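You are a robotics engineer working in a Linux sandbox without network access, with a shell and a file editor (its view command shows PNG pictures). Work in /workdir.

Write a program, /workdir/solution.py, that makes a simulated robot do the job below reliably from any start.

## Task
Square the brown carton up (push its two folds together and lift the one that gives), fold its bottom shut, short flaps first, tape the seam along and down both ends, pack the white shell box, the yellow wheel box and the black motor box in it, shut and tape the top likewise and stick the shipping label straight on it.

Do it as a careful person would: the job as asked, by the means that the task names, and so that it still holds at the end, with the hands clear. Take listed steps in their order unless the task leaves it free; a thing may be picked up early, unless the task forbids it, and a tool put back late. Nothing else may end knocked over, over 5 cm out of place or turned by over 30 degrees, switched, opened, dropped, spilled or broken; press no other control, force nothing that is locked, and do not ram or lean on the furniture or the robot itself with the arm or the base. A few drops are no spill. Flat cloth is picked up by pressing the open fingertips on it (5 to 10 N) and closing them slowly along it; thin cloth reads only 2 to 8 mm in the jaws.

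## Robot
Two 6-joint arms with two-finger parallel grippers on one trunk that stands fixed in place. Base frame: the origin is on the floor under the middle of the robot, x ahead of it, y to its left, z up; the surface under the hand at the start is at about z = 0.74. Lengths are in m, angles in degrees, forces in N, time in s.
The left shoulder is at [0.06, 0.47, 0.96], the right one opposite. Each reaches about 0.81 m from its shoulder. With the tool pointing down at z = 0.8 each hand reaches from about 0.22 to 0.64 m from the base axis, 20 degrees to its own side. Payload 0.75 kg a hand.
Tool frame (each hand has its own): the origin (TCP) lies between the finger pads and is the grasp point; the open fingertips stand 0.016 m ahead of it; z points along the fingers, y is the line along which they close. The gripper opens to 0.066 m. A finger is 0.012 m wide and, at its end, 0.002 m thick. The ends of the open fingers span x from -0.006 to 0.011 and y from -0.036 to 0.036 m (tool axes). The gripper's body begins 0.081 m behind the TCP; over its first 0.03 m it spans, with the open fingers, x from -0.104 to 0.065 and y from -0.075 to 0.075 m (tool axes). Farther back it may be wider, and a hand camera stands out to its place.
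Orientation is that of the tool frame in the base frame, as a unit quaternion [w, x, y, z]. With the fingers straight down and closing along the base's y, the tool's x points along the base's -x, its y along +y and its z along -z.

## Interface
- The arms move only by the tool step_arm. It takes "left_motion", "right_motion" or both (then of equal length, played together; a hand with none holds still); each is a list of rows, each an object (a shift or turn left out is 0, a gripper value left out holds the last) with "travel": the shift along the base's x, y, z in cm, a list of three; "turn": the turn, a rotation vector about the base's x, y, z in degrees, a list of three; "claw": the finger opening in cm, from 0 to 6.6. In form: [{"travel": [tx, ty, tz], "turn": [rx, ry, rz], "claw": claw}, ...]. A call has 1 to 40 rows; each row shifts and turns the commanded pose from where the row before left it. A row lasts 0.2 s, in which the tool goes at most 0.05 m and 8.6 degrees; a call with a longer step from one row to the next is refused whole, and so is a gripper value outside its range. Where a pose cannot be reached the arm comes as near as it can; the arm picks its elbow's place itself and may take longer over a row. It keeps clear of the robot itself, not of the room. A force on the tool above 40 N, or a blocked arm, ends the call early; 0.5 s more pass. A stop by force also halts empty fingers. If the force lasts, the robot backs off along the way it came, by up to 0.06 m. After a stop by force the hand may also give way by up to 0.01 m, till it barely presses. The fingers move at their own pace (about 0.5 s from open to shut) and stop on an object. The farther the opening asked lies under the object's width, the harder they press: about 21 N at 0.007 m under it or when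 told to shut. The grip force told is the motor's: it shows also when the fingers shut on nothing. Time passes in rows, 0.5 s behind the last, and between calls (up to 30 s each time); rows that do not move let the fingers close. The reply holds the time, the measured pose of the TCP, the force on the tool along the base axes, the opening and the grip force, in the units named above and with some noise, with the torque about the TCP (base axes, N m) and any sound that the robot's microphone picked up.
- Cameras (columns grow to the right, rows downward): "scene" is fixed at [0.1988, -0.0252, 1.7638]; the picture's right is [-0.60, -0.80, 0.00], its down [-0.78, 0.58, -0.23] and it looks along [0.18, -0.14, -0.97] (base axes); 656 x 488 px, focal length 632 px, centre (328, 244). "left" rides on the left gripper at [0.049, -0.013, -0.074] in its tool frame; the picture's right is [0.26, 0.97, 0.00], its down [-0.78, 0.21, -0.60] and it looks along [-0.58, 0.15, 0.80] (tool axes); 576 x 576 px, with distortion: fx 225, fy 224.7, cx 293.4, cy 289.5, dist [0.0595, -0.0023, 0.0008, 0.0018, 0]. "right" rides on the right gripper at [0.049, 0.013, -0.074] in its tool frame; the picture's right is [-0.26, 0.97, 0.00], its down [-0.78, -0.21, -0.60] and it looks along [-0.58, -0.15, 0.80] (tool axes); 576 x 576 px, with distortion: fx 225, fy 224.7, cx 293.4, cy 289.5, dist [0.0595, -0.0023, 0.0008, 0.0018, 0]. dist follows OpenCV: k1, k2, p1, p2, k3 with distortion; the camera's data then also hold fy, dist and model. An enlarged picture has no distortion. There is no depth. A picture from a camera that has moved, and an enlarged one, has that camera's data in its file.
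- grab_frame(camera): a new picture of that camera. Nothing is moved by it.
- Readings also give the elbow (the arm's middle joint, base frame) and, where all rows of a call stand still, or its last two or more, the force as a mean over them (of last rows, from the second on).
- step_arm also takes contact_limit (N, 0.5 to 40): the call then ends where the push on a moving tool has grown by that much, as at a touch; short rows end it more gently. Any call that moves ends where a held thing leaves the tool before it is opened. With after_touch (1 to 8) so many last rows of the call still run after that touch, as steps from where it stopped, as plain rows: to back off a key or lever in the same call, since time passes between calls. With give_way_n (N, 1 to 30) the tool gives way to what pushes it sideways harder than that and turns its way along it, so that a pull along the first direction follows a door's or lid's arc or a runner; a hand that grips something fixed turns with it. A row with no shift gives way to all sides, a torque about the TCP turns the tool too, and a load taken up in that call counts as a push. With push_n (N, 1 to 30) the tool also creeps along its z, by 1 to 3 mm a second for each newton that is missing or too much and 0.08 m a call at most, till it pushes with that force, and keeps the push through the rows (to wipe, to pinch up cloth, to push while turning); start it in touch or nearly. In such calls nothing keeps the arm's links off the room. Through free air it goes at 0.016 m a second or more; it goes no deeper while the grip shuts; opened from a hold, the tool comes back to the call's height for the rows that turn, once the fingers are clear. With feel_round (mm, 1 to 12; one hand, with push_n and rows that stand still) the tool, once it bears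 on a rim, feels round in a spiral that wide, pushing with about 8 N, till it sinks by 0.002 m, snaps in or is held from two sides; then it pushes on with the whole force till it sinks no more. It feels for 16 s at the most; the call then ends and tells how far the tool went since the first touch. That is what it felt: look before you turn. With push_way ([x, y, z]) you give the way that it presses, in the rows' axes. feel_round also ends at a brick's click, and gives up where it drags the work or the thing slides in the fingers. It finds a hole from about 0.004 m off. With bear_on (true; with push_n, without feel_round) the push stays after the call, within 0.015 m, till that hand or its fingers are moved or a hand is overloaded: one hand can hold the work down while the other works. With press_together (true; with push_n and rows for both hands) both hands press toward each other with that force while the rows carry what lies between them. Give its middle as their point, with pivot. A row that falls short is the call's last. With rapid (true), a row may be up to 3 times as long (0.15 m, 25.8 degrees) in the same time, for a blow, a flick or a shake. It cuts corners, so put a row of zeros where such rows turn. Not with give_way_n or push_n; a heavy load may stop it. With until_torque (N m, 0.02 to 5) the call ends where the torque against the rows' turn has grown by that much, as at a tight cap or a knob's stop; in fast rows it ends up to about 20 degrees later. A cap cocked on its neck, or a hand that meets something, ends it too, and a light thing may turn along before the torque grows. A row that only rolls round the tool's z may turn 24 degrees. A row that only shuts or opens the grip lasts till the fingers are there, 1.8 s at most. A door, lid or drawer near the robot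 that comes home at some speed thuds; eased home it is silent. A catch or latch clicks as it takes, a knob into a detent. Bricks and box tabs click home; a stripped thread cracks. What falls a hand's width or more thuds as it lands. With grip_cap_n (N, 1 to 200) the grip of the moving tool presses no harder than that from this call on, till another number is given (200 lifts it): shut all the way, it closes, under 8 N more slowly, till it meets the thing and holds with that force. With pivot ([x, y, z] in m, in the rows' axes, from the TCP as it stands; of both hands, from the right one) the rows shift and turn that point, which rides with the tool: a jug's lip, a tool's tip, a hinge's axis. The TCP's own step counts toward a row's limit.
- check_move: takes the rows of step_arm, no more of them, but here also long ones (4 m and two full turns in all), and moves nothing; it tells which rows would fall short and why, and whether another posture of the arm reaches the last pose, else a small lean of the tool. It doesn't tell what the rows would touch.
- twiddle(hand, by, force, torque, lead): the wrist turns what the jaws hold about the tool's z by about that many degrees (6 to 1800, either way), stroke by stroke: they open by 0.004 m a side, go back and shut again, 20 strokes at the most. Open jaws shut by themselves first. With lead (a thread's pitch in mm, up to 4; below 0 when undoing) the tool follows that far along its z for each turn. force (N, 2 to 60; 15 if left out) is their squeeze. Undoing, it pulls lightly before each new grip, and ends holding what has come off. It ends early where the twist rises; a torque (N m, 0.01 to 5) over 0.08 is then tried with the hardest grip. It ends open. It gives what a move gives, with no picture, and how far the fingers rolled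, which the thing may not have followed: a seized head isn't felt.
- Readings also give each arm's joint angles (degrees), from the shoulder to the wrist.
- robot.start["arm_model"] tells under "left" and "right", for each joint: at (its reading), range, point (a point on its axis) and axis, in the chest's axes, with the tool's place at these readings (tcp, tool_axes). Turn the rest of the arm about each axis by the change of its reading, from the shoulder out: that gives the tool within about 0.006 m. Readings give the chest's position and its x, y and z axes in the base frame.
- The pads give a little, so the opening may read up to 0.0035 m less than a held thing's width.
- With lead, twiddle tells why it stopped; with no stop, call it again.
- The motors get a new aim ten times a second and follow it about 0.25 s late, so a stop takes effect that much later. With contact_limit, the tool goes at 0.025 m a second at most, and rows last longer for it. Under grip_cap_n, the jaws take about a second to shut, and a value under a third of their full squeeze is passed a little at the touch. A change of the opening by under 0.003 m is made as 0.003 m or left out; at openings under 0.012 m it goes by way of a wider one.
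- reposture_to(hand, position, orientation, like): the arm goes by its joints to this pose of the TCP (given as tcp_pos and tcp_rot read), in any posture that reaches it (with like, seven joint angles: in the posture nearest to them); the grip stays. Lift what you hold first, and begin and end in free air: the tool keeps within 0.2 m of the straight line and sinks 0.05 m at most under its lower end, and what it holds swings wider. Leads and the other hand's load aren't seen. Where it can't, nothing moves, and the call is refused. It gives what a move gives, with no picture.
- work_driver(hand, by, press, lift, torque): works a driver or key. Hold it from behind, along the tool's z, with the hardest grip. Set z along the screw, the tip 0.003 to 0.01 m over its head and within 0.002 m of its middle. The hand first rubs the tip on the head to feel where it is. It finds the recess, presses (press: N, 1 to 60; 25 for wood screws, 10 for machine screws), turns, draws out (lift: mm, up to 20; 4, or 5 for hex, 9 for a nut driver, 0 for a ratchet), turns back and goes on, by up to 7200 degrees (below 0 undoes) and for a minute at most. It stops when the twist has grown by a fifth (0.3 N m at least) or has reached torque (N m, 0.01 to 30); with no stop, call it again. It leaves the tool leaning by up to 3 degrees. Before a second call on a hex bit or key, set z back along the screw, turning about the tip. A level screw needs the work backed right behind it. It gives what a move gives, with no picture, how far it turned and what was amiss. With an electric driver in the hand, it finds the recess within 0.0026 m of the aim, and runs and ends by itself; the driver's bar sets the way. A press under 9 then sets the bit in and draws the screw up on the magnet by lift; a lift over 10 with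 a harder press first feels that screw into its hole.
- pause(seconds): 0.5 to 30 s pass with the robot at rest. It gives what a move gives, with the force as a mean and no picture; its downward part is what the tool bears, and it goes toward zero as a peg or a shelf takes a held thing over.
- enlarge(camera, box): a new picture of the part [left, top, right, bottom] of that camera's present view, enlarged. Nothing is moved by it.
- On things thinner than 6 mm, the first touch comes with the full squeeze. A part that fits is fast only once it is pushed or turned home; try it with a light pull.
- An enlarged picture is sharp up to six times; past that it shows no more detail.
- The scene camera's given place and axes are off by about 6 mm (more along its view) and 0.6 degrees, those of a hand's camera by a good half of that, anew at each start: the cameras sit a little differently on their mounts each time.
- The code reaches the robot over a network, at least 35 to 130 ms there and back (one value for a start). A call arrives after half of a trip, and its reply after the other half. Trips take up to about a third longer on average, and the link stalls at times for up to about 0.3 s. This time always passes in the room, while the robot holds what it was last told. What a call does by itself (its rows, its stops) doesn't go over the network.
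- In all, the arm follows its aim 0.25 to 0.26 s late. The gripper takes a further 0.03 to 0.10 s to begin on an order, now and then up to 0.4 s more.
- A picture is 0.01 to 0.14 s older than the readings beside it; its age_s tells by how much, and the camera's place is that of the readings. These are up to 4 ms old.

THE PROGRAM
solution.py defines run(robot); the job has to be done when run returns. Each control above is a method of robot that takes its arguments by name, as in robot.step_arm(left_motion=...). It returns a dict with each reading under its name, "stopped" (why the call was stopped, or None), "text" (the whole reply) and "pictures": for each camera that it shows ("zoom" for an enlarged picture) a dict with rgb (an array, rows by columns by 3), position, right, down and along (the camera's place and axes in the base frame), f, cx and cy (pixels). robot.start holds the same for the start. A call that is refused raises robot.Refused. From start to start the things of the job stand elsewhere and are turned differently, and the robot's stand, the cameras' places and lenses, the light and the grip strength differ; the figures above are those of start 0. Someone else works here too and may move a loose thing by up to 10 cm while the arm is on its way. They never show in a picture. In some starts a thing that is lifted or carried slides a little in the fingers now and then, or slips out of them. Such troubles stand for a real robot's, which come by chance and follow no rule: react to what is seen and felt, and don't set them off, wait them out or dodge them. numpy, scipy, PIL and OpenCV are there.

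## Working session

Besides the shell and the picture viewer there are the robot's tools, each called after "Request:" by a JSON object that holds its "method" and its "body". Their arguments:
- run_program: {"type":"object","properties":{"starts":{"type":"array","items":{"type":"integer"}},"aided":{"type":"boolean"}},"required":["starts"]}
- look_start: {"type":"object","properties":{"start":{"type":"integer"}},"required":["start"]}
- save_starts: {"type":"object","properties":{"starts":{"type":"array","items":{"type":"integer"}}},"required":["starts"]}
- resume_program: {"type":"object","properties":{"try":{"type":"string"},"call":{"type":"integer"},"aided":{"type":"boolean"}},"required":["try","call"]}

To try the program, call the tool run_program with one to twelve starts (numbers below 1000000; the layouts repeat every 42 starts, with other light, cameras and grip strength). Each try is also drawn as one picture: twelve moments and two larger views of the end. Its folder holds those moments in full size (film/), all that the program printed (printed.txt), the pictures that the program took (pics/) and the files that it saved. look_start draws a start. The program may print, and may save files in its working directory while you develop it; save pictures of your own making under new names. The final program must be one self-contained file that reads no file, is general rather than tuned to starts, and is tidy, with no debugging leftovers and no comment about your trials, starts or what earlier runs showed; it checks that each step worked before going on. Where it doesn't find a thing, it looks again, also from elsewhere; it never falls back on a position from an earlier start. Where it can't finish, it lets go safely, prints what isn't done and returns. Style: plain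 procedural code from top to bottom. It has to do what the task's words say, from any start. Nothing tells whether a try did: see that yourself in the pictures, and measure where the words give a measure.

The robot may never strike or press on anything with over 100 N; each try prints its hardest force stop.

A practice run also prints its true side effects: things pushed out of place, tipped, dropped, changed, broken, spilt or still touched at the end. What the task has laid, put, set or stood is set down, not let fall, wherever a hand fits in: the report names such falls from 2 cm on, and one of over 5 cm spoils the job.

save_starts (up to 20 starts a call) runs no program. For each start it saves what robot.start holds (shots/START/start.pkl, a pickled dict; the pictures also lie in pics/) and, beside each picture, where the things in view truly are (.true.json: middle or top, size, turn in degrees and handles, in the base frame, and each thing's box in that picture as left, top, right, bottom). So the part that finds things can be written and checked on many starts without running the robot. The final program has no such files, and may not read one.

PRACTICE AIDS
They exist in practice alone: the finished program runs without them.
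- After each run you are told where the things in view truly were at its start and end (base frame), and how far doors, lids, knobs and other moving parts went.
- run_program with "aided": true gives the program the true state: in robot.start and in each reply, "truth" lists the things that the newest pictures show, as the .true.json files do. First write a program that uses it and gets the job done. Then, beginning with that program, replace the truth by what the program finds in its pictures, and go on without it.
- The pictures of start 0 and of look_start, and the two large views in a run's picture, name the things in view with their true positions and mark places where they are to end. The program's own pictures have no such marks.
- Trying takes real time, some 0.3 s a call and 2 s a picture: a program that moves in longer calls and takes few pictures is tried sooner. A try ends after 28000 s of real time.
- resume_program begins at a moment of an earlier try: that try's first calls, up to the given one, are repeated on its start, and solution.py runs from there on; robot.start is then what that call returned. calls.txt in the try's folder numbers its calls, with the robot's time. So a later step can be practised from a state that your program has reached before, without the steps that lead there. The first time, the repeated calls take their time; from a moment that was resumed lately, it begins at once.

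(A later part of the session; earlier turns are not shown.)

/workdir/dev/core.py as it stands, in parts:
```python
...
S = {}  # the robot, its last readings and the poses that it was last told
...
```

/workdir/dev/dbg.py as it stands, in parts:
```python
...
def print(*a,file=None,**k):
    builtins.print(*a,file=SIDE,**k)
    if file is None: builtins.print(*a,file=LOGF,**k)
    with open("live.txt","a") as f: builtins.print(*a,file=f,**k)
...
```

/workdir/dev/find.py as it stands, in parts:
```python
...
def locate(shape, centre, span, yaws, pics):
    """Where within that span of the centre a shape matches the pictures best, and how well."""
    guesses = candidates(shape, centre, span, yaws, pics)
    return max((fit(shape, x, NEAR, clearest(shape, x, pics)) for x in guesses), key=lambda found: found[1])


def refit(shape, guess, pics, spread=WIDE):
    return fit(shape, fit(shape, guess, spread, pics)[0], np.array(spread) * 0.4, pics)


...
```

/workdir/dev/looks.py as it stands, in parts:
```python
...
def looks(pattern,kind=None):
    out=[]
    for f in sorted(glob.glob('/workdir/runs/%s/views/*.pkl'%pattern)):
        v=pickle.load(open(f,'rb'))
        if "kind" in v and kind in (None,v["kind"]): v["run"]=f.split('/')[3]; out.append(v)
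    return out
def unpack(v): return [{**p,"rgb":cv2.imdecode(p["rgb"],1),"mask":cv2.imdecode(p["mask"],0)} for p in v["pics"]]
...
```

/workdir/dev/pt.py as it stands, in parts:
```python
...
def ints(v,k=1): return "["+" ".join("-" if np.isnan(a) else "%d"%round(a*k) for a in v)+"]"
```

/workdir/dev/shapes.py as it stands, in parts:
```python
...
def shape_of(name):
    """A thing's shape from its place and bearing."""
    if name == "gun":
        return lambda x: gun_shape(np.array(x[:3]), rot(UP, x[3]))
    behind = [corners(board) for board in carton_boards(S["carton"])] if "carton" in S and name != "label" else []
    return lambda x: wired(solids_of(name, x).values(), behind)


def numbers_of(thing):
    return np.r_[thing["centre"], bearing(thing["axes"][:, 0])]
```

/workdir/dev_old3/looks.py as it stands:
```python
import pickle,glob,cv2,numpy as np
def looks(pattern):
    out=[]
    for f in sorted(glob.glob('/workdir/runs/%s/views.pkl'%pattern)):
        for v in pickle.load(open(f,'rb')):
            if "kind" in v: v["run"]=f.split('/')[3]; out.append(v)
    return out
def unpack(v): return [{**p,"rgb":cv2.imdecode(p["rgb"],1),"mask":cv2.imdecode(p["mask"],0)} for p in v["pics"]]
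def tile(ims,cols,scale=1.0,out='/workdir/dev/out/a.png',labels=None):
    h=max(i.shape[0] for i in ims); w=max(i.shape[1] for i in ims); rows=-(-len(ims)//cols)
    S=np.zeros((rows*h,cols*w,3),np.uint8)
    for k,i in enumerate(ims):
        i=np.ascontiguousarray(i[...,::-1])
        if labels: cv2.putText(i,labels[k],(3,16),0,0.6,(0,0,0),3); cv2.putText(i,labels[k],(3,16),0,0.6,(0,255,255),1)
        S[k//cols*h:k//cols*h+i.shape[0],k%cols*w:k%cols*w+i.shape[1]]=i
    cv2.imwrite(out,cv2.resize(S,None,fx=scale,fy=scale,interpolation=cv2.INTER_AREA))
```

```bash
cd /workdir && cat dev/boxes.py dev/flat.py dev/cal.py
```

```text
BOX_SIZES = {"white": np.array([0.16, 0.05, 0.068]), "yellow": np.array([0.112, 0.032, 0.03]),
             "black": np.array([0.058, 0.042, 0.036])}
PARKING = {"white": (-0.083, 0.0), "yellow": (0.006, 0.045), "black": (0.006, -0.065)}  # on the platform, where both arms reach
GENTLE = 7  # the white box is crushed by a full grip


def holds(box):
    """Ways to take a box by its sides, the plainest first: what each costs, and the tool's place and axes in the box's axes."""
    length, _, height = box["size"]
    depth, off_centre = (0.022, 0.015) if height > 0.05 else (0.016, length / 2 - 0.018)
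    found = []
    for tilt, lean, along, roll in itertools.product((0, 8, -8, 16, -16, 24, -24, 35, -35, 46, -46), (0, 10, -10, 18, -18),
                                                     (0, off_centre, -off_centre), (0, 180)):
        R = rot([1, 0, 0], lean) @ slant(0, tilt, roll)
        found.append((abs(tilt) / 100 + abs(lean) / 30 + 0.3 * (along != 0), [along, 0, height / 2 - depth] - R @ TIP, R))
    return sorted(found, key=lambda hold: hold[0])


def held_at(box, hold):
    return box["centre"] + box["axes"] @ hold[1], box["axes"] @ hold[2]


def jaws_for(box, spare):
    return min(box["size"][1] + spare, 0.066)


def plan_move(name, goals, hands=HANDS, obstacles=()):
    """The hand and hold that suit best for taking a box to one of these goals."""
    box, around = S["things"][name], others(name)
    best, most = None, -9.0

    def worth(hand, where, hold, spare, things, gap):
        p, R = held_at(where, hold)
        easy = min(ease(hand, p, R), ease(hand, p + 0.07 * UP, R))
        return easy if easy < 0 else min(easy, room((p, R, jaws_for(box, spare)), things) / gap)

    for hold, hand in itertools.product(holds(box), hands):
        if most >= 1 - hold[0]:
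            break
        first = worth(hand, box, hold, 0.024, around, 0.01)
        for goal in goals if first > max(0, most + hold[0]) else []:
            both_ends = min(first, worth(hand, goal, hold, 0.012, around + list(obstacles), 0.006))
            if both_ends > max(0, most + hold[0]):
                best, most = (hand, hold, goal), both_ends - hold[0]
    return best


def take_box(name, goals, **options):
    """Grips and lifts a box; tells the hand, the hold and the goal, or None."""
    for _ in range(4):
        plan = plan_move(name, goals, **options)
        if plan is None:
            return None
        hand, hold, goal = plan
        box = S["things"][name]
        p, R = held_at(box, hold)
        rest(*[other for other in HANDS if other != hand])
        travel({hand: (p + 0.07 * UP, R, jaws_for(box, 0.024))})
        if not find(name, [sight(hand)]):
            return None
        seen = S["things"][name]
        if np.linalg.norm(seen["centre"] - box["centre"]) > 0.015 or seen["axes"][:, 0] @ box["axes"][:, 0] < cos(9):
            continue
        p, R = held_at(seen, hold)
        follow({hand: [(p + 0.045 * UP, R), (p, R)]}, speed=0.1)
        if abs(miss(hand)[2]) < 0.007:
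            settle(hand)
            if abs(grip(hand, 0.0, grip_cap_n=GENTLE) - box["size"][1]) < 0.005:
                shift(hand, 0.03 * UP, speed=0.08)
                return plan
        grip(hand, 0.066)
        shift(hand, 0.08 * UP)
    return None


def put_box(name, hand, hold, goal, height):
    """Carries the box in the hand to its goal and sets it down; tells whether it was still there."""
    p, R = held_at(goal, hold)
    width = goal["size"][1]
    travel({hand: (p + 0.06 * UP, R)}, height)
    there = opening(hand) > width - 0.008
    if there:
        go(hand, p - 0.002 * UP, speed=0.07)
        S["things"][name] = goal
    grip(hand, jaws_for(goal, 0.014), grip_cap_n=200)
    shift(hand, 0.06 * UP, speed=0.1)
    return there


TIP = np.array([0.0, 0.0, 0.016])
SPOT, SEAM = np.array([0.368, -0.145, TABLE]), -45  # the place and bearing at which both hands get at the carton best


def tip_of(hand, aside=0.0):
    p, R = pose(hand)
    return p + R @ (TIP + [0, aside, 0])


def pushing(hand, tip, R, push, aside=0.0):
    """The pose to aim at, so that a fingertip stands at a point and exerts a force there."""
    point = TIP + [0, aside, 0]
    return exerting(hand, tip - R @ point, R, (np.asarray(push, float), point))


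def drag(*points):
    """Slides the flat carton by a fingertip pressed on it."""
    R = slant(45, 12)
    points = [level(point, TABLE + 0.012) for point in points]
    travel({"right": (points[0] + 0.02 * UP - R @ TIP, R, 0.0)}, 0.88)
    way = [pushing("right", two, R, 2.8 * unit(two - one) - 7 * UP) for one, two in zip(points, points[1:])]
    follow({"right": [pushing("right", points[0], R, -7 * UP)] + way}, speed=0.06)
    go("right", *pushing("right", points[-1] + 0.03 * UP, R, 0 * UP))


def drag_flat(middle, along, goal, yaw):
    """Pulls the flat carton by its middle, and then swings its right end round."""
    turn = yaw - bearing(along)
    pivot = goal - 0.02 * heading(yaw)
    if np.linalg.norm(level(pivot + 0.02 * along - middle, 0)) > 0.006:
        drag(middle - 0.02 * along, pivot)
    if abs(turn) > 2:
        drag(*[pivot + 0.16 * rot(UP, turn * share) @ along for share in (0, 0.33, 0.67, 1)])


def left_fold(middle, along, shear):
    """Where the left hand stops the carton, a little toward the robot from the middle of the fold."""
    return level(middle - (0.111 + 0.075 * cos(shear)) * along - 0.02 * across(along), TABLE + 0.002)


def suits_squaring(middle, yaw):
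    """How well the hands get at a flat carton that lies there, and how free it is to rise: 1 at best."""
    along = heading(yaw)
    fold, things = left_fold(middle, along, 0), others()
    worths = [1.0]
    for hand, out, tip, tilt in (("left", -along, fold - 0.01 * along, 45), ("left", -along, fold - 0.015 * along, 38),
                                 ("left", -along, fold - 0.06 * along + 0.06 * UP, 38),
                                 ("right", along, fold + 0.387 * along + 0.02 * across(along), 38)):
        R = leaning(out, tilt, -across(along))
        worths += [ease(hand, tip - R @ TIP, R) / 0.6, room((tip - R @ TIP, R, 0.02), things, False) / 0.02]
    ends = np.linspace(-0.107, 0.147, 12)[:, None, None] * across(along)
    sweep = np.linspace(0, 1, 12)[:, None] * np.array([0.372 * along, 0.153 * UP, 0.108 * (UP - along)])[:, None]
    points = (fold - 0.009 * along + ends + sweep.reshape(-1, 3)).reshape(-1, 3)
    return min(*worths, *((distance_to(thing, points).min() + 0.004) / 0.02 for thing in [PLATFORM, *things]))


def place_for_squaring():
    def liking(place):
        (x, y, _), yaw = place
        return -2 * abs(x - 0.375) - abs(y + 0.16) / 2 - abs(yaw + 92) / 100

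    places = [(np.array([x, y, TABLE]), yaw) for x in (0.32, 0.335, 0.35, 0.375) for y in np.arange(-0.24, -0.03, 0.015)
              for yaw in (-86, -91, -96)]
    best, most = None, -9.0
    for place in sorted(places, key=liking, reverse=True):
        worth = suits_squaring(*place) + liking(place) if 1 + liking(place) > most else most
        if worth > most:
            best, most = place, worth
    return best


def square_up(middle, along, angle):
    """Pushes the two folds together and lifts the right one over, so far that the carton springs back square."""
    fold = left_fold(middle, along, angle) - 0.008 * along
    hinge, radius = fold + 0.219 * along + 0.02 * across(along), 0.149
    outer = np.sign(leaning(along, 38, -across(along))[:, 1] @ along) / 2

    def stop(out, push, tilt=38, up=0.0):
        return pushing("left", fold - out * along + up * UP, leaning(-along, tilt, -across(along)), push)

    def catch(tip, push, angle):
        """The outer finger pushes the fold; once the carton has opened, the other one comes down on its top."""
        tilt, width = np.interp(angle, [16, 38, 78, 136], [25, 38, 38, 18]), np.interp(angle, [16, 38], [0.048, 0.02])
        return *pushing("right", tip, leaning(along, tilt, -across(along)), push, outer * width), width

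    def arc(angle, inward, downward, out=0.0):
        return catch(hinge + (radius + out) * (cos(angle) * along + sin(angle) * UP), -inward * along - downward * UP, angle)

    def squeeze(stages):
        return follow({"left": [stop(0.003, inward * along - 6 * UP, np.interp(angle, [30, 75], [38, 45]))
                                for angle, inward, _ in stages], "right": [arc(*stage) for stage in stages]}, speed=0.08)

    def fingertip_now():
        return tip_of("right", outer * opening("right"))

    beside = hinge + 0.176 * along
    travel({"left": (*stop(0.004, 0 * UP, up=0.02), 0.0), "right": catch(beside + 0.02 * UP, 0 * UP, 0)})
    follow({"left": [stop(0.004, -6 * UP)], "right": [catch(beside, -7 * UP, 0)]}, speed=0.06)
    fold[2], hinge[2] = tip_of("left")[2], fingertip_now()[2]
    untrim("right")
    follow({"left": [stop(0.004, -6 * UP)], "right": [arc(angle, 0, 0, 0.022)]})
    settle("right", tolerance=0.0007, tries=3)
    stages = [(3.5, 9, 0), (4.5, 15, 0), (7, 21, 0), (11, 23, 0), (16, 20, 1), (22, 14, 2), (30, 9, 3), (38, 7, 4), (60, 5, 5)]
    if squeeze([(angle, 4, 0), (angle, 8, 0)] + [stage for stage in stages if stage[0] > angle] + [(max(angle, 78), 5, 8)]):
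        return
    for _ in range(3):
        sunk = radius - math.hypot(*(fingertip_now() - hinge) @ np.array([along, UP]).T)
        radius -= sunk
        if sunk < 0.004:
            break
        squeeze([(max(angle, 78), 5, 8)])
    if squeeze([(91, 4, 16)]):
        return
    follow({"left": [stop(0.03, 0 * UP, up=0.01), stop(0.06, 0 * UP, up=0.06), stop(0.16, 0 * UP, up=0.13)]})
    follow({"right": [arc(100, 3, 16), arc(112, 2, 13), arc(124, 1, 10), arc(136, 0, 8)]}, speed=0.08)
    pause(15)
    follow({"right": [arc(angle, 0, 0) for angle in (125, 110, 95, 85)] + [arc(85, 0, 0, 0.04)]}, speed=0.1)


def pitched(pitch, forward):
    """The fingers point forward and down, one above the other."""
    return tool_axes(forward * cos(pitch) - UP * sin(pitch), forward * sin(pitch) + UP * cos(pitch))


def stand_up(edge, back, tall, side):
    """Takes the lying carton by the edge of its upper flap and stands it with that end up and that flap on this side.

    Tells whether it held on.
    """
    askew = rot([0, 1, 0], np.clip(bearing(back) - 15, 0, 30))

    def tipped(pitch, forward=back):
        return pitched(pitch, forward) @ rot(UP, 180) @ askew

    ahead = unit(level(tipped(22)[:, 2], 0))
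    travel({"right": (edge - 0.04 * ahead + 0.03 * UP, tipped(30), 0.06)})
    reach("right", edge - 0.03 * ahead + 0.004 * UP, tipped(22))
    pinch = edge + 0.016 * back - 0.002 * UP
    go("right", pinch, speed=0.08)
    if grip("right", 0.0) < 0.0012:
        grip("right", 0.05)
        shift("right", 0.03 * UP - 0.05 * ahead)
        return False
    out = side * across(heading(SEAM))
    end, over = level(SPOT + WIDTH * out, TABLE + tall - 0.016), np.array([0.4, SPOT[1], TABLE + tall + 0.07])
    untrim("right")
    way = [(pinch + (over - pinch) * [share ** 2, share ** 2, share], tipped(22 + 64 * share)) for share in (0.25, 0.5, 0.75, 1)]
    follow({"right": way + [(level(end, over[2]), tipped(88, out)), (end + 0.02 * UP, tipped(91, out))]}, speed=0.12)
    settle("right")
    go("right", end - 0.003 * UP, speed=0.05)
    held = opening("right") > 0.0012
    grip("right", 0.03)
    shift("right", 0.06 * UP)
    return held


def finger_outlines(hand):
    """Corner points of both fingers, as they stand now, and of their rail."""
    p, R = pose(hand)
    outlines = []
    for side in (1, -1):
        corners = [[x * half, side * (opening(hand) / 2 + out), 0.018 - back] for x in (1, -1)
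                   for back, half, outs in ((0, 0.009, (-0.002, 0.004)), (0.06, 0.029, (-0.002, 0.026)),
                                            (0.085, 0.029, (-0.002, 0.026))) for out in outs]
        outlines.append(p + np.array(corners) @ R.T)
    return outlines + [p + block((-0.02, 0.02), (-0.08, 0.08), (-0.07, -0.066)) @ R.T]


def free_of(pic, outlines):
    """Mask of the pixels that none of these convex bodies hides."""
    mask = np.full(pic["rgb"].shape[:2], 255, np.uint8)
    for corners in outlines:
        shares = np.linspace(0, 1, 9)[:, None, None, None]
        points = (corners[:, None] * shares + corners[None] * (1 - shares)).reshape(-1, 3)
        offset = points - pic["position"]
        points = points[offset @ pic["along"] > 0.3 * np.linalg.norm(offset, axis=1)]
        if len(points) > 2:
            cv2.fillConvexPoly(mask, cv2.convexHull(np.round(project(pic, points)).astype(np.int32)), 0)
    return mask


def landmarks(pic, mask):
    """Unit rays to the picture's corner-like spots, and their descriptions."""
    height, width = mask.shape
    axes = np.array([pic["right"], pic["down"], pic["along"]])
    border = rays(pic, [[0, pic["cy"]], [width, pic["cy"]], [pic["cx"], 0], [pic["cx"], height]]) @ axes.T
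    border = 1.08 * border[:, :2] / (np.linalg.norm(border, axis=1) + 1)[:, None]
    step = 1 / (3.2 * pic["f"])

    def directions(u, v):
        return np.stack([2 * u, 2 * v, 1 - u * u - v * v], -1) / (1 + u * u + v * v)[..., None] @ axes

    grid = np.meshgrid(np.arange(border[0, 0], border[1, 0], step), np.arange(border[2, 1], border[3, 1], step))
    source = (project(pic, pic["position"] + directions(*grid)) - 0.5).astype(np.float32)
    grey = cv2.remap(cv2.cvtColor(pic["rgb"], cv2.COLOR_RGB2GRAY), source, None, cv2.INTER_CUBIC,
                     borderMode=cv2.BORDER_REPLICATE)
    allowed = cv2.erode(cv2.remap(mask, source, None, cv2.INTER_NEAREST), np.ones((11, 11), np.uint8))
    spots, descriptions = cv2.SIFT_create(1500, contrastThreshold=0.015, enable_precise_upscale=True) \
        .detectAndCompute(grey, allowed)
    if len(spots) < 2:
        return np.zeros((0, 3)), np.zeros((0, 128), np.float32)
    at = np.array([spot.pt for spot in spots]) * step + [border[0, 0], border[2, 1]]
    return directions(at[:, 0], at[:, 1]), np.sqrt(descriptions / descriptions.sum(1, keepdims=True))


def ray_gap(a, b, base):
    """The angle by which two rays, from places that lie base apart, miss each other."""
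    across = np.sum(np.cross(base, a) ** 2 + np.cross(base, b) ** 2, axis=-1)
    return np.degrees(np.sum(np.cross(a, b) * base, axis=-1) / np.sqrt(across + 1e-12))


def pair_up(views):
    """Landmarks that two views share: the views' numbers and both rays."""
    pairs = []
    for i, one in enumerate(views):
        for j, two in enumerate(views[:i]):
            base = two["pic"]["position"] - one["pic"]["position"]
            if np.linalg.norm(base) < 0.03 or min(len(one["rays"]), len(two["rays"])) < 2:
                continue
            distance = np.sqrt(np.maximum(2 - 2 * one["looks"] @ two["looks"].T, 0))
            best = distance.argmin(1)
            nearest = np.partition(distance, 1, axis=1)
            a, b = one["rays"], two["rays"][best]
            keep = (nearest[:, 0] < 0.8 * nearest[:, 1]) & (distance.argmin(0)[best] == np.arange(len(best)))
            keep &= (np.abs(ray_gap(a, b, base)) < 10) & ((a - b) @ unit(base) > -0.15)
            pairs += [(i, j, *both) for both in zip(a[keep], b[keep])]
    return [np.array(column) for column in zip(*pairs)]


def camera_error(view, errors):
    """The true place of a view's camera, and the turn from its told axes to the true ones."""
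    position, mount = view["pic"]["position"], errors[view["camera"]]
    if view["camera"] == "scene":
        return position + mount[:3], from_rotvec(mount[3:6])
    (p, R), (q, Q) = arm_pose(view["camera"], view["joints"]), arm_pose(view["camera"], view["joints"] + mount[6:])
    return q + Q @ (R.T @ (position - p) + mount[:3]), Q @ from_rotvec(mount[3:6]) @ R.T


def fit_errors(views):
    """How far the joints' zeros and the cameras' mounts are off, from landmarks seen in several views."""
    first, second, a, b = pair_up(views)
    mount, arm = [0.002] * 3 + [0.25] * 3, [2.0, 1.5, 1.5, 3.0, 3.0, 3.0]
    spread = np.array((mount + arm) * 2 + [0.006] * 3 + [0.5] * 3 + ([0.0005] * 3 + [0.08] * 3) * len(views))

    def errors(x):
        return dict(zip(HANDS + ("scene",), np.split((x * spread)[:30], [12, 24])))

    def cameras(x):
        found = [camera_error(view, errors(x)) for view in views]
        own = (x * spread)[30:].reshape(-1, 6)
        return np.array([c[0] for c in found]) + own[:, :3], from_rotvec(own[:, 3:]) @ np.array([c[1] for c in found])

    def gaps(x):
        places, turns = cameras(x)
        return ray_gap(np.einsum("nij,nj->ni", turns[first], a), np.einsum("nij,nj->ni", turns[second], b),
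                       places[second] - places[first])

    x = np.zeros(len(spread))
    for tolerance in (4, 3, 2, 1.4, 1, 0.7, 0.5, 0.35, 0.25, 0.18, 0.15, 0.15, 0.15):
        free = 30 if tolerance > 0.3 else len(x)
        gap = gaps(x)
        slopes = np.column_stack([(gaps(x + 1e-3 * e) - gap) / 1e-3 for e in np.eye(len(x))[:free]])
        weight = 1 / (1 + (gap / tolerance) ** 2) ** 2 / tolerance ** 2
        firmness = slopes.T @ (slopes * weight[:, None]) + np.eye(free)
        x[:free] -= np.linalg.solve(firmness, slopes.T @ (weight * gap) + x[:free])
    doubt = dict(zip(HANDS + ("scene",), np.split(np.sqrt(np.diag(np.linalg.inv(firmness)))[:30] * spread[:30], [12, 24])))

    return errors(x), doubt


LOOKOUTS = [(0.33, -0.20, 1.05, 30, 10, 0), (0.30, -0.16, 1.15, 5, 40, -35), (0.40, -0.15, 1.0, 30, 35, 40),
            (0.44, -0.30, 0.98, 70, 50, 10), (0.30, -0.36, 1.02, 20, 30, -60), (0.40, -0.2, 1.05, 100, 10, 60),
            (0.47, -0.2, 1.2, 40, 45, 0), (0.25, -0.25, 0.98, -10, 20, -30), (0.28, -0.5, 1.12, 0, 10, 0)]


def calibrate():
    """Looks at the table from many sides, and learns from that how far the arms' readings are off."""
    views = []
    for x, y, z, toward, tilt, roll in LOOKOUTS:
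        goals = {"right": (np.array([x, y, z]), slant(toward, tilt, roll)),
                 "left": (np.array([x, -y, z]), slant(-toward, tilt, -roll))}
        follow({hand: swing_way(hand, S["aim"][hand], goal) for hand, goal in goals.items()}, speed=0.22, spin=42)
        for hand in HANDS:
            views.append(raw_view(hand))
            views[-1]["mask"] = free_of(views[-1]["pic"], finger_outlines(hand))
    pics = len(views)
    views.append(raw_view("scene"))
    middle = project(views[-1]["pic"], [0.42, 0, TABLE])
    corner = np.clip(middle - [164, 122], 0, [328, 244])
    views.append(raw_view("scene", [*corner, *(corner + [328, 244])]))
    for view in views:
        view["rays"], view["looks"] = landmarks(view["pic"], view.setdefault("mask", free_of(view["pic"], [])))
    S["errors"], S["doubt"] = fit_errors(views)
    for hand in HANDS:
        S["aim"][hand], S["bent"][hand] = pose(hand), None
    return [{**corrected(view), "mask": view["mask"]} for view in views[:pics]]
```

```bash
cd /workdir && cat dev/spy.py; sed -n 1,189p dev/dbg.py | cut -c1-200 | grep -n "^def " ; cat dev/fake.py | head -60; cat dev/pt.py; nproc; ls runs | tail -12
```

```text
TRUE_NAMES={"white":"white shell box","yellow":"yellow wheel box","black":"black motor box","feeder":"shipping label","gun":"red tape gun","label":"shipping label"}
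SHIFT=np.zeros(3)
def listed(name): return any(t["name"]==name for t in S.get("truth",[]))
_note=note
def note(reply):
    _note(reply)
    if "truth" in reply and "pictures" in reply and reply["pictures"]:
        for t in reply["truth"]: S.setdefault("seen",{})[t["name"]]={**t,"call":getattr(S["robot"],"n",0)}
    return reply
def fresh(name,calls=8):
    t=S.get("seen",{}).get(name)
    return t if t and t.get("call",0)>=S["robot"].n-calls else None
def true_carton(lying):
    d={n[13:]:fresh(n) for n in S.get("seen",{}) if n.startswith("brown carton") and "inside" not in n and fresh(n) and "centre" in fresh(n)}
    th=[180-d[k]["now"] if k=="back wall" else d[k]["now"] for k in d if k.endswith(" wall") and "now" in d[k]]
    if len(d)<4 or not th: return None
    th=np.mean(th)
    slope=np.array([cos(th),sin(th),0]); N={"left":np.cross(slope,UP),"front":np.array([0,1.,0])}; N["right"]=-N["left"]; N["back"]=-N["front"]
    O={"left":np.array([0.11,0,0]),"right":np.array([-0.11,0,0]),"front":0.075*slope,"back":-0.075*slope}
    src=[];dst=[]
    for k,t in d.items():
        side=k.split()[0] if k else "front"; o=O[side]+0.0018*N[side]
        if k.endswith("flap"):
            z=UP if "bottom" in k else -UP; o=o+0.0505*z+0.038*(z*cos(t["now"])-N[side]*sin(t["now"]))
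        src.append(o); dst.append(t["centre"])
    src=np.array(src,float); dst=np.array(dst); R=Rotation.align_vectors(dst-dst.mean(0),src-src.mean(0))[0].as_matrix(); m=dst.mean(0)-R@src.mean(0)
    if not lying: sz=np.sign(R[2,2]); sx=np.sign(R[:,0]@heading(SEAM)); sy=sx*sz
    else: sy=np.sign(R[2,1]); sz=-np.sign(R[0,2]); sx=sy*sz
    A=R*[sx,sy,sz]; end="bottom" if sz>0 else "top"; far="top" if sz>0 else "bottom"
    order=(["left","right"][::int(sx)])+(["front","back"][::int(sy)])
    flaps=np.array([d[n+" "+end+" flap"]["now"] if n+" "+end+" flap" in d else np.nan for n in order])
    fars=[d[n+" "+far+" flap"]["now"] for n in order if n+" "+far+" flap" in d]
    X=unit(level(A[:,0],0)); B=np.column_stack([X,across(X),UP]) if not lying else np.column_stack([X,UP,-across(X)])
    return dict(middle=m,axes=B,shear=th if sx*sy>0 else 180-th,flaps=flaps,far=fars,tilt=np.linalg.norm(rotvec(A@B.T)))
def ints(v,k=1): return "["+" ".join("-" if np.isnan(a) else "%d"%round(a*k) for a in v)+"]"
QUAL=[]
_accept=accept
def accept(name,x,quality):
    t=fresh(TRUE_NAMES[name],30 if S["step"]=="bearings" else 4); out="no truth"
    if t:
        c=np.array(t["handles"][0] if name=="gun" else t["centre"]); yaw=t["yaw"]+90*(name in("feeder","label"))
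        out="err %s %.1f"%(ints(x[:3]-c,1e3),(x[3]-yaw+90)%180-90)+(" TILT %.0f"%t["tilt"] if t["tilt"]>3 else "")
    old=S["things"].get(name)
    print("   %s %s %.0f q%.2f %s"%(name,ints(x[:3],1e3),x[3],quality,out),"moved "+ints(x[:3]-old["centre"],1e3) if old else "")
    return _accept(name,x,quality)
_find=find
def find(name,pics):
    log_look("thing",pics,S["things"][name],fresh(TRUE_NAMES[name]),name=name); return _find(name,pics)
_search=search
def search(name,pics=None):
    if pics is None: print("SEARCH",name)
    elif name=="feeder": log_look("survey",pics,None,dict(S.get("seen",{})))
    return _search(name,pics)
_fit_carton=fit_carton
def fit_carton(guess,pics):
    r=_fit_carton(guess,pics); QUAL.append(r[1]); return r
_find_carton=find_carton
def find_carton(guesses,pics,*a):
    QUAL.clear(); ok=_find_carton(guesses,pics,*a); c=S.get("carton",guesses[0]); t=true_carton(c["lying"])
    if len(pics)<12: log_look("carton",pics,list(guesses),t,found=ok)
    out="   %s %s %.1f th%.0f %s q%s"%(("lie" if c["lying"] else "std") if ok else "NOT FOUND",ints(c["middle"],1e3),bearing(c["axes"][:,0]),c["shear"],ints(c["flaps"]),ints(QUAL,100))
    if t: out+=" err %s %.1f %.0f %s"%(ints(c["middle"]-t["middle"],1e3),bearing(c["axes"][:,0])-bearing(t["axes"][:,0]),c["shear"]-t["shear"],ints(c["flaps"]-t["flaps"]))+(" TILT %.0f"%t["tilt"] if t["tilt"]>3 else ""); S["true_carton"]=t
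    print(out); return ok
_tape_seen=tape_seen
def tape_seen(pics):
    r=_tape_seen(pics); log_look("tape",pics,None,None); print("   tape",ints(S["contrast"],100),r); return r
_refit=refit
def refit(*a):
    r=_refit(*a); S["quality"]=r[1]; return r
_sight=sight
LASTPIC=[None]
def sight(camera):
    LASTPIC[0]=_sight(camera); return LASTPIC[0]
_see_gun=see_gun
def see_gun():
    before=S["gun"]; r=_see_gun(); log_look("held",LASTPIC[:],before,fresh("red tape gun",1),pose=pose("right"),seen=S["gun"])
    if "frame" in S and fresh("red tape gun",1): print("     seen",ints(roller_place(*S["frame"]),1e3),"true",ints(truth_roller(False)[0],1e3),file=SIDE)
    if not r: print("   GUN NOT SEEN q%.2f"%S["quality"])
    return r
def truth_roller(zoom=True):
    rim,X=S["frame"]
    if zoom: zoom_at("scene",rim+roller_place(rim,X)[0]*X,0.36)
    p,R=pose("right"); t=fresh("red tape gun",1); tc=true_carton(False) or S.get("true_carton")
    if not t or not tc: return np.full(3,np.nan),S["carton"],np.full(3,np.nan)
    c=np.array(t["centre"]); hh=np.array(t["handles"][0]); d=unit(c-hh); w=unit(np.cross(d,-R[:,1])); u=rot(w,-10.7)@d
    return (hh+np.column_stack([u,np.cross(w,u),w])@ROLLER-tc["middle"]-0.0505*UP)@tc["axes"],tc,w@tc["axes"]
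def gl(tag):
    if not globals().get("ZOOM"):
        rim,X=S["frame"]; print("%-11s"%tag,S["robot"].n,"est",ints(roller_place(rim,X),1e3),"o%.1f"%(1e3*opening("right")),"M",ints([np.dot(S["last"]["right_torque"],across(X))],100)," ".join(S["heard"]-{"heard"}),file=SIDE); return
    rim,X=S["frame"]; r,tc,w=truth_roller(); L=np.column_stack([X,across(X),UP]); G=S["gun"][1]
    print("%-11s"%tag,S["robot"].n,"est",ints(roller_place(rim,X),1e3),"true",ints(r,1e3),"o%.1f"%(1e3*opening("right")),"M",ints([np.dot(S["last"]["right_torque"],L[:,1])],100),"c",ints((tc["middle"]+0.0505*UP-rim)@tc["axes"],1e3)," ".join(S["heard"]-{"heard"}),file=None if globals().get("GL") else SIDE)
def peek(tag,cams=("scene",),lying=False):
    """dev: a picture for the truth, and one line of state"""
    for c in cams: LASTPIC[0]=_raw_view(c)
    S["seen"]={n:t for n,t in S.get("seen",{}).items() if t.get("call",0)>S["robot"].n-len(cams)}
    t=true_carton(lying); out="%-8s %d "%(tag,S["robot"].n)+" ".join("%s e%s F%s o%.0f g%.0f"%(h[0],ints(miss(h),1e3),ints(force(h)),opening(h)*1e3,S["last"][h+"_gripper_force"]) for h in HANDS)
    if t: out+=" | %s %.1f th%.0f %s"%(ints(t["middle"],1e3),bearing(t["axes"][:,0]),t["shear"],ints(t["flaps"]))+(" TILT %.0f"%t["tilt"] if t["tilt"]>2 else "")
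    print(out)
def peek2(tag,cams=("scene","right")):
    """as peek, in the carton's axes"""
    for c in cams: _raw_view(c)
    S["seen"]={n:t for n,t in S.get("seen",{}).items() if t.get("call",0)>S["robot"].n-len(cams)}; A=S["carton"]["axes"]
    t=true_carton(False) if cams else None; out="%-7s"%tag+" ".join("%s e%s F%s g%.0f"%(h[0],ints(miss(h)@A,1e3),ints(force(h)@A),S["last"][h+"_gripper_force"]) for h in HANDS)
    if t: out+=" | %s %.1f th%.0f %s"%(ints((t["middle"]-S["carton"]["middle"])@A,1e3),bearing(t["axes"][:,0])-bearing(A[:,0]),t["shear"],ints(t["flaps"]))+(" TILT %.0f"%t["tilt"] if t["tilt"]>2 else "")
    print(out)
7:def dbg_cam(camera):
18:def zoom_at(camera, point, size):
29:def T(name):
40:def show(tag="", hands=HANDS):
49:def carton_state(tag=""):
61:def sd(x): return math.sin(math.radians(x))
62:def cd(x): return math.cos(math.radians(x))
63:def P(name): return np.array(T("brown carton " + name)["centre"])
64:def A_(name):
101:def mark(name):
105:def run(robot):
145:def tube():
159:def st(t,hands=HANDS):
170:def see(name):
178:def log_look(kind,pics,guess,true,**more):
185:def print(*a,file=None,**k):
"""Runs the job on an ideal robot with perception stubbed, to catch Python errors. usage: fake.py [failure rate]"""
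import sys,pickle,time,random
import numpy as np
src="".join(open('/workdir/dev/%s.py'%p).read() for p in "core kin plan close cal look fit boxes flat shapes find tape flip pack label job".split()) if len(sys.argv)<4 else open(sys.argv[3]).read()
exec(src)
RATE=float(sys.argv[1]) if len(sys.argv)>1 else 0; random.seed(int(sys.argv[2]) if len(sys.argv)>2 else 0)
def bad(k=1): return random.random()<RATE*k
class Fake:
    class Refused(Exception): pass
    def __init__(s):
        s.P={h:(REST[h][0].copy(),REST[h][1].copy()) for h in HANDS}; s.o={h:0.066 for h in HANDS}; s.t=0; s.n=0; s.start=s.reply()
    def reply(s,text="",stopped=None):
        r={"t":s.t,"stopped":stopped,"text":text}
        for h in HANDS:
            p,R=s.P[h]; x,y,z,w=Rotation.from_matrix(R).as_quat(); q=solve_arm(h,within_reach(h,p,R,0.6),R)
            r.update({h+"_tcp_pos":list(p),h+"_tcp_rot":[w,x,y,z],h+"_ft_force":[0,0,0],h+"_opening":s.o[h],h+"_gripper_force":0,h+"_joint angles":list(np.insert(q,2,0)),h+"_elbow":list(SHOULDER[h]+0.2*UP)})
        s.n+=1; return r
    def step_arm(s,**k):
        for h in HANDS:
            rows=k.get(h+"_motion",[]); assert len(rows)<=40
            for row in rows:
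                d=np.array(row.get("travel",[0,0,0]))/100; w=np.array(row.get("turn",[0,0,0.])); assert np.linalg.norm(d)<=0.05 and np.linalg.norm(w)<=8.6
                s.P[h]=(s.P[h][0]+d,from_rotvec(w)@s.P[h][1])
                if "claw" in row:
                    assert 0<=row["claw"]<=6.6001,row
                    s.o[h]=row["claw"]/100
                    if row["claw"]==0:
                        f=sys._getframe(2); n=f.f_code.co_name
                        s.o[h]=0 if bad() else f.f_locals["box"]["size"][1] if n=="take_box" else 0.022 if "gun" in n else 0.003 if n=="stand_up" else 0
        s.t+=0.5+0.2*max(len(k.get(h+"_motion",[])) for h in HANDS)
        if bad(0.05): return s.reply("stopped","force")
        return s.reply("heard: snap" if bad(0.05) else "heard: rip")
    def pause(s,seconds): s.t+=seconds; return s.reply()
    def reposture_to(s,**k): return s.reply()
def flipped(h): return False
def command_for(hand,p,R,flip=None): return within_reach(hand,p+S["trim"][hand],R,0.598),R
def mark(n): print("%s %d %.0f"%(n,S["robot"].n,S["robot"].t),end=" | ")
def gl(*a): pass
def calibrate(): return [{}]
def sight(c): S["robot"].n+=1; return {}
PLACES={"feeder":[.576,.144,.815,3],"gun":[.395,-.581,.77,7],"white":[.557,.019,.774,0],"yellow":[.454,.144,.754,3],"black":[.334,.096,.758,-61]}
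def locate(shape,centre,span,yaws,pics):
    f=sys._getframe(1); name=f.f_locals.get("name")
    if name is None: return np.r_[centre,yaws[len(yaws)//2]],0.5
    return (numbers_of(S["things"][name]) if name in S["things"] else np.array(PLACES[name])),0.1 if bad() else 0.5
def refit(shape,guess,pics,spread=None): return np.array(guess,float),0.1 if bad() else 0.5
def clearest(shape,x,pics): return pics
def fit_carton(guess,pics): return guess,0.1 if bad() else 0.5
def tape_seen(pics): return not bad()
def feeder_empty(*a): return not bad()
r=Fake(); t0=time.time()
if "run" in globals(): run(r)
else: begin(r); body()
print("\ncalls",r.n,"t",round(r.t),"cpu",round(time.time()-t0))
import sys,time,pickle; sys.path.insert(0,'/workdir/dev')
exec("".join(open('/workdir/dev/%s.py'%p).read() for p in "core kin plan close cal look fit boxes flat shapes find tape flip pack label".split()))
from looks import *
np.set_printoptions(precision=3,suppress=True,linewidth=200)
def draw(pic,shape,x,up=2,colour=(0,255,0)):
    im=cv2.resize(pic["rgb"],None,fx=up,fy=up,interpolation=cv2.INTER_CUBIC)
    px=traced(shape,np.array(x,float),np.ones(len(x))*1e-3,pic)[0]+0.5
    for u,v in px: cv2.circle(im,(int(round((u*up-0.5)*16)),int(round((v*up-0.5)*16))),12,colour,-1,cv2.LINE_AA,4)
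    return im
def numbers(c): return np.r_[c["middle"]-c["axes"][2,1]*0.075*sin(c["shear"])*UP,bearing(c["axes"][:,0]),c["shear"],np.nan_to_num(c["flaps"])]

def ints(v,k=1): return "["+" ".join("-" if np.isnan(a) else "%d"%round(a*k) for a in v)+"]"
2
121_start19
121_start24
121_start32
121_start33
121_start5
122_start0
122_start16
122_start24
122_start32
123_start32
124_start32
125_start32
```

```bash
cd /workdir && sed -n 101,144p dev/dbg.py; sed -n 178,189p dev/dbg.py; cat dev/looks.py; grep -h MARK runs/122_start0/log.txt runs/122_start32/log.txt | cut -c1-100
```

```text
def mark(name):
    print("## MARK", name, "call", S["robot"].n, "t=%.1f" % S["last"]["t"])


def run(robot):
    r = Counted(robot)
    begin(r)
    t = robot.start["t"]
    if t > 0.5:
        here = np.r_[robot.start["left_tcp_pos"], robot.start["right_tcp_pos"]]
        best = None
        for f in glob.glob("/workdir/runs/*/aims.pkl"):
            for n, tt, pp, keep in pickle.load(open(f, "rb")):
                d = abs(tt - t) + 100 * np.linalg.norm(pp - here)
                if best is None or d < best[0] - 1e-9 or (d < best[0] + 1e-9 and f == best[3]):
                    best = (d, n, keep, f)
        if best and best[0] < 1.0:
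            old = pickle.loads(best[2])
            if "told" not in old:
                old["told"] = old.pop("aim")
            S.update(old)
            for t in S.get("things",{}).values():
                if "axes" not in t: t["axes"]=rot(UP,t["yaw"])
            if "errors" not in old:
                S["errors"]=pickle.load(open("/workdir/dev/out/cal31.pkl","rb"))[1]
                for h in HANDS:
                    q=solve_arm(h,*S["aim"][h],flipped(h)); S["aim"][h]=arm_pose(h,q+S["errors"][h][6:])
                    if S["bent"][h] is not None: S["bent"][h]=S["bent"][h]+S["errors"][h][6:]
            r.n = globals().get("RESUME", best[1])
            print("restored", best[3][14:17], "call", best[1])
        else:
            print("no saved aim")
    try:
        body()
    except Exception:
        import traceback; print(traceback.format_exc())
    finally:
        r.snap()
        pickle.dump(LOG, open("aims.pkl", "wb"))
        print("## END call", r.n)
        open("log.txt","w").write(LOGF.getvalue()); open("side.txt","w").write(SIDE.getvalue())
        builtins.print("\n".join(LOGF.getvalue().splitlines()[-globals().get("TAIL",3):]))


def log_look(kind,pics,guess,true,**more):
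    pics=[{**{k:v for k,v in p.items() if k!="edges"},"rgb":cv2.imencode(".png",p["rgb"])[1],"mask":cv2.imencode(".png",p["mask"])[1]} for p in pics]
    os.makedirs("views",exist_ok=True); VIEWS.append(0)
    pickle.dump(dict(kind=kind,call=S["robot"].n,step=S.get("step"),pics=pics,guess=guess,true=true,truth=S.get("truth"),things=S.get("things"),carton=S.get("carton"),
        poses={h:(*pose(h),opening(h)) for h in HANDS},**more),open("views/%03d.pkl"%len(VIEWS),"wb"))
import builtins,io
SIDE=io.StringIO()
def print(*a,file=None,**k):
    builtins.print(*a,file=SIDE,**k)
    if file is None: builtins.print(*a,file=LOGF,**k)
    with open("live.txt","a") as f: builtins.print(*a,file=f,**k)
LOGF=io.StringIO()
import pickle,glob,cv2,numpy as np
def looks(pattern,kind=None):
    out=[]
    for f in sorted(glob.glob('/workdir/runs/%s/views/*.pkl'%pattern)):
        v=pickle.load(open(f,'rb'))
        if "kind" in v and kind in (None,v["kind"]): v["run"]=f.split('/')[3]; out.append(v)
    return out
def unpack(v): return [{**p,"rgb":cv2.imdecode(p["rgb"],1),"mask":cv2.imdecode(p["mask"],0)} for p in v["pics"]]
def tile(ims,cols,scale=1.0,out='/workdir/dev/out/a.png',labels=None):
    h=max(i.shape[0] for i in ims); w=max(i.shape[1] for i in ims); rows=-(-len(ims)//cols)
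    S=np.zeros((rows*h,cols*w,3),np.uint8)
    for k,i in enumerate(ims):
        i=np.ascontiguousarray(i[...,::-1])
        if labels: cv2.putText(i,labels[k],(3,16),0,0.6,(0,0,0),3); cv2.putText(i,labels[k],(3,16),0,0.6,(0,255,255),1)
        S[k//cols*h:k//cols*h+i.shape[0],k%cols*w:k%cols*w+i.shape[1]]=i
    cv2.imwrite(out,cv2.resize(S,None,fx=scale,fy=scale,interpolation=cv2.INTER_AREA))
## MARK bearings call 37 t=59.3
## MARK clear call 83 t=162.9
## MARK placed call 115 t=218.8
## MARK square call 133 t=265.1
## MARK stand call 153 t=303.3
## MARK creased call 165 t=319.3
## MARK shut call 220 t=388.2
## MARK gun call 235 t=421.2
## MARK down call 287 t=477.5
## MARK seal call 311 t=528.6
## MARK laid call 325 t=563.8
## MARK turn call 345 t=595.7
## MARK pack call 430 t=748.8
## MARK creased call 442 t=765.0
## MARK shut call 505 t=855.9
## MARK gun call 519 t=890.0
## MARK down call 577 t=952.1
## MARK creased call 621 t=1026.8
## MARK shut call 677 t=1098.3
## MARK gun call 692 t=1130.9
## MARK shut call 774 t=1242.6
## MARK gun call 787 t=1273.8
## MARK shut call 871 t=1386.4
## MARK bearings call 37 t=59.3
## MARK clear call 83 t=163.7
## MARK placed call 105 t=199.7
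## MARK square call 124 t=247.0
## MARK stand call 143 t=284.8
## MARK creased call 155 t=300.4
## MARK shut call 212 t=371.4
## MARK gun call 227 t=402.4
## MARK down call 283 t=462.2
## MARK shut call 339 t=549.9
## MARK gun call 354 t=581.0
## MARK down call 416 t=646.8
## MARK shut call 473 t=734.4
## MARK gun call 485 t=762.9
## MARK down call 539 t=819.6
## MARK shut call 595 t=906.4
## MARK gun call 608 t=935.8
## MARK down call 665 t=996.7
```

```bash
cd /workdir && cp -r dev dev_old5 && cat > /tmp/g.py <<'E'
exec(open('/workdir/dev/pt.py').read())
flipped=lambda h:False
vs=[v for v in looks("12[12]_start*","thing") if v["name"]=="gun"]
print(len(vs))
for v in vs:
    pics=unpack(v); S["things"]=v["things"]; t=v["true"]
    if not t: continue
    g=numbers_of(v["guess"]); c=np.array(t["handles"][0])
    if np.linalg.norm(g[:2]-c[:2])<0.02 and np.random.rand()>0.12: continue
    sh=shape_of("gun"); t0=time.time(); a=refit(sh,g,pics); t1=time.time()
    b=locate(sh,g[:3],(0.14,0.14),g[3]+np.arange(-48,49,4),pics); t2=time.time()
    e=lambda r:"%s %.0f q%.2f"%(ints(r[0][:3]-c,1e3),(r[0][3]-t["yaw"]+180)%360-180,r[1])
    print(v["run"],v["call"],"guess",e((g,0)),"tilt%.0f"%t["tilt"],"| refit",e(a),"| loc",e(b),"%.1f %.1f"%(t1-t0,t2-t1))
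E
python3 /tmp/g.py
```

```text
57
121_start0 392 guess [11 5 -2] 1 q0.00 tilt0 | refit [11 5 -2] 1 q0.62 | loc [11 5 -2] 1 q0.62 0.5 0.9
121_start0 873 guess [-27 -18 -2] -0 q0.00 tilt0 | refit [-9 0 -3] -5 q0.09 | loc [11 6 -2] 2 q0.58 0.3 0.9
121_start19 337 guess [1 5 -4] -0 q0.00 tilt0 | refit [0 2 -3] 0 q0.60 | loc [0 2 -3] 0 q0.60 0.4 0.9
122_start0 874 guess [11 6 -1] 0 q0.00 tilt0 | refit [11 6 -1] 0 q0.62 | loc [11 6 -1] 0 q0.62 0.4 0.8
122_start0 886 guess [-9 68 -1] -13 q0.00 tilt0 | refit [-4 42 -2] -17 q0.47 | loc [12 6 -1] 1 q0.60 0.4 0.7
122_start0 897 guess [-13 27 -2] -8 q0.00 tilt0 | refit [4 30 -2] -10 q0.50 | loc [12 6 -2] 1 q0.61 0.4 0.9
122_start16 536 guess [4 -4 -5] -0 q0.00 tilt0 | refit [2 -4 -5] 0 q0.57 | loc [2 -4 -5] 0 q0.57 0.3 0.7
122_start16 728 guess [87 63 -5] -2 q0.00 tilt0 | refit [95 70 -7] -11 q0.03 | loc [50 -65 -5] 34 q0.52 0.3 0.7
122_start16 768 guess [39 -57 -5] 28 q0.00 tilt0 | refit [35 -53 -5] 26 q0.46 | loc [2 -5 -5] 1 q0.56 0.4 1.0
122_start16 778 guess [30 -49 -5] 26 q0.00 tilt0 | refit [31 -48 -4] 23 q0.49 | loc [2 -3 -4] -0 q0.56 0.4 0.9
122_start16 790 guess [24 -43 -4] 23 q0.00 tilt0 | refit [29 -46 -5] 22 q0.49 | loc [2 -4 -5] -0 q0.56 0.3 0.8
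122_start32 216 guess [-2 1 0] -0 q0.00 tilt0 | refit [-2 1 -1] -0 q0.58 | loc [-2 1 -1] -0 q0.58 0.3 0.8
```

```bash
cd /workdir && for d in runs/1[01][0-9]_start* runs/12[0-2]_start*; do [ -f $d/texts.txt ] && grep -H -n "left the tool\|thud" $d/texts.txt | cut -c1-190; done | awk -F: '{print}' | cut -c6-170 | head -60; grep -h "TROUBLE" runs/1[0-2]*/log.txt | sort | uniq -c
```

```text
100_start10/texts.txt:1271:stopped in row 2 (right hand): the held thing left the tool; the commanded pose is now the measured one
100_start10/texts.txt:1616:stopped in row 2 (right hand): the held thing left the tool; the commanded pose is now the measured one
100_start10/texts.txt:1961:stopped in row 2 (right hand): the held thing left the tool; the commanded pose is now the measured one
100_start19/texts.txt:3285:stopped in row 1 (left hand): the held thing left the tool; the commanded pose is now the measured one
101_start0/texts.txt:2699:stopped in row 2 (right hand): the held thing left the tool; the commanded pose is now the measured one
101_start10/texts.txt:2787:stopped in row 1 (left hand): the held thing left the tool; the commanded pose is now the measured one
101_start16/texts.txt:2852:stopped in row 1 (right hand): the held thing left the tool; the commanded pose is now the measured one
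101_start29/texts.txt:2534:stopped in row 9 (left hand): the held thing left the tool; the commanded pose is now the measured one
101_start32/texts.txt:2759:stopped in row 2 (right hand): the held thing left the tool; the commanded pose is now the measured one
101_start33/texts.txt:2529:stopped in row 2 (right hand): the held thing left the tool; the commanded pose is now the measured one
106_start29/texts.txt:335:stopped in row 1 (right hand): the held thing left the tool; the commanded pose is now the measured one
121_start0/texts.txt:3064:stopped in row 1 (right hand): the held thing left the tool; the commanded pose is now the measured one
121_start0/texts.txt:8628:stopped in row 6 (right hand): the held thing left the tool; the commanded pose is now the measured one
121_start0/texts.txt:12698:heard: thud
121_start0/texts.txt:12699:stopped in row 6 (right hand): the held thing left the tool; the commanded pose is now the measured one
121_start16/texts.txt:3259:stopped in row 1 (right hand): the held thing left the tool; the commanded pose is now the measured one
122_start0/texts.txt:9736:stopped in row 11 (left hand): the held thing left the tool; the commanded pose is now the measured one
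122_start0/texts.txt:15860:stopped in row 10 (right hand): the held thing left the tool; the commanded pose is now the measured one
122_start16/texts.txt:12943:stopped in row 32 (right hand): the held thing left the tool; the commanded pose is now the measured one
      1 TROUBLE in clear the black box can't be moved
      1 TROUBLE in seal the carton can't be found
      5 TROUBLE in seal the carton doesn't stay shut
      3 TROUBLE in seal2 the carton doesn't stay shut
      1 TROUBLE in shut a long flap jammed
      5 TROUBLE in shut the flaps jammed
      3 TROUBLE in square the carton doesn't stay square
      2 TROUBLE in stand the carton slipped
      3 TROUBLE in turn the carton can't be found
      1 TROUBLE in turn the carton slipped
```

```bash
cd /workdir && ls runs/122_start16; head -c 1500 runs/122_start16/texts.txt; grep -il "slip" runs/*/*.txt 2>/dev/null | head -20
```

```text
aims.pkl
calls.txt
film
film.png
live.txt
log.txt
pics
printed.txt
side.txt
solution.py
texts.txt
views
--- 1 step_arm
t: 2.4
left_tcp_pos: [0.3306, 0.1994, 1.0643]
left_tcp_rot: [0.089, 0.258, 0.961, -0.035]
left_ft_force: [4.0, -5.1, 2.2]
left_torque: [0.06, 0.08, 0.01]
left_opening: 0.0661
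left_gripper_force: 0.1
left_joint angles: [45.9, -2.7, 0.0, 93.1, -1.7, 78.8, 15.9]
left_elbow: [0.092, 0.4371, 1.2624]
right_tcp_pos: [0.3304, -0.1997, 1.0548]
right_tcp_rot: [0.093, -0.256, 0.962, 0.026]
right_ft_force: [-4.4, -5.4, -1.9]
right_torque: [-0.14, 0.17, 0.01]
right_opening: 0.0661
right_gripper_force: 0.0
right_joint angles: [46.6, -2.7, 0.0, 94.9, -3.1, 77.2, 17.2]
right_elbow: [0.091, -0.437, 1.2623]
left joints allow a turn about the tool's z of: [190.0, -160.0]
right joints allow a turn about the tool's z of: [150.0, -190.0]
chest position: [0.0, -0.0001, 0.9599]
chest axes: [[1.0, 0.0, 0.0], [0.0, 1.0, 0.0], [0.0, 0.0, 1.0]]
--- 2 grab_frame
taken
--- 3 grab_frame
taken
--- 4 step_arm
t: 4.9
left_tcp_pos: [0.2998, 0.1578, 1.1641]
left_tcp_rot: [0.331, 0.325, 0.883, 0.075]
left_ft_force: [1.4, -0.7, -1.8]
left_torque: [0.07, 0.12, 0.09]
left_opening: 0.0661
left_gripper_force: 0.1
left_joint angles: [69.0, -7.3, 0.0, 87.2, -34.6, 80.5, 28.3]
left_elbow: [0.067, 0.4503, 1.2651]
right_tcp_pos: [0.2995, -0.1587, 1.155]
right_tcp_rot: [0.335, -0.322, 0.882, -0.082]
right_ft_force: [0.4, 0.8, -2.0]
right_torque: [-0.09, 0.12, -0.05]
right_opening: 0.0661
right_gripper_force: 0.0
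right_joint angles: [69.5, -7.4, 0.0, 89.3, -35.9, 79.6, 30.1]
right_elbow: [0.0671, -0.4509, 1.2runs/098_start28/log.txt
runs/098_start28/printed.txt
runs/098_start28/side.txt
runs/100_start16/log.txt
runs/100_start16/printed.txt
runs/100_start16/side.txt
runs/100_start33/log.txt
runs/100_start33/printed.txt
runs/100_start33/side.txt
runs/100_start5/log.txt
runs/100_start5/printed.txt
runs/100_start5/side.txt
```

```bash
cd /workdir && for x in 121_start0:8628 121_start0:12699 122_start0:15860 122_start16:12943; do r=${x%:*}; n=${x#*:}; c=$(head -$n runs/$r/texts.txt | grep "^--- " | tail -1); echo "== $r $c"; sed -n "$((n-22)),$((n+1))p" runs/$r/texts.txt | grep "^t:\|right_tcp_pos\|right_opening\|right_gripper\|stopped\|heard" | tr '\n' ' ' | cut -c1-260; echo; done; grep -h "MARK gun\|MARK down\|MARK shut\|whole" runs/121_start0/log.txt runs/122_start16/log.txt | tr '\n' ';' | cut -c1-1200
```

```text
== 121_start0 --- 559 step_arm
t: 955.9 right_tcp_pos: [0.373, -0.5659, 0.828] right_opening: 0.0 right_gripper_force: 0.0 stopped in row 6 (right hand): the held thing left the tool; the commanded pose is now the measured one 

== 121_start0 --- 868 step_arm
t: 1409.1 right_tcp_pos: [0.4657, -0.5577, 0.997] right_opening: 0.0 right_gripper_force: 16.3 heard: thud stopped in row 6 (right hand): the held thing left the tool; the commanded pose is now the measured one 

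== 122_start0 --- 880 step_arm
t: 1406.3 right_tcp_pos: [0.3929, -0.5582, 0.8808] right_opening: 0.0 right_gripper_force: 16.3 stopped in row 10 (right hand): the held thing left the tool; the commanded pose is now the measured one 

== 122_start16 --- 720 step_arm
t: 1193.7 right_tcp_pos: [0.4541, -0.6146, 1.0826] right_opening: 0.0 right_gripper_force: 19.7 stopped in row 32 (right hand): the held thing left the tool; the commanded pose is now the measured one 

## MARK shut call 228 t=406.6;## MARK gun call 243 t=440.0;## MARK down call 327 t=502.2;   whole False;## MARK shut call 389 t=617.7;## MARK gun call 403 t=686.3;## MARK down call 491 t=813.1;   whole False;## MARK shut call 550 t=931.3;## MARK gun call 575 t=990.5;## MARK down call 687 t=1112.0;   whole False;## MARK shut call 747 t=1236.7;## MARK gun call 762 t=1275.3;## MARK down call 855 t=1374.7;   whole False;## MARK shut call 200 t=368.9;## MARK gun call 212 t=399.5;## MARK down call 264 t=457.3;   whole True;## MARK shut call 480 t=823.6;## MARK gun call 493 t=854.8;   whole False;## MARK shut call 575 t=965.6;## MARK gun call 588 t=996.8;   whole False;## MARK shut call 672 t=1110.3;## MARK gun call 685 t=1142.0;   whole False;## MARK shut call 765 t=1254.8;
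```

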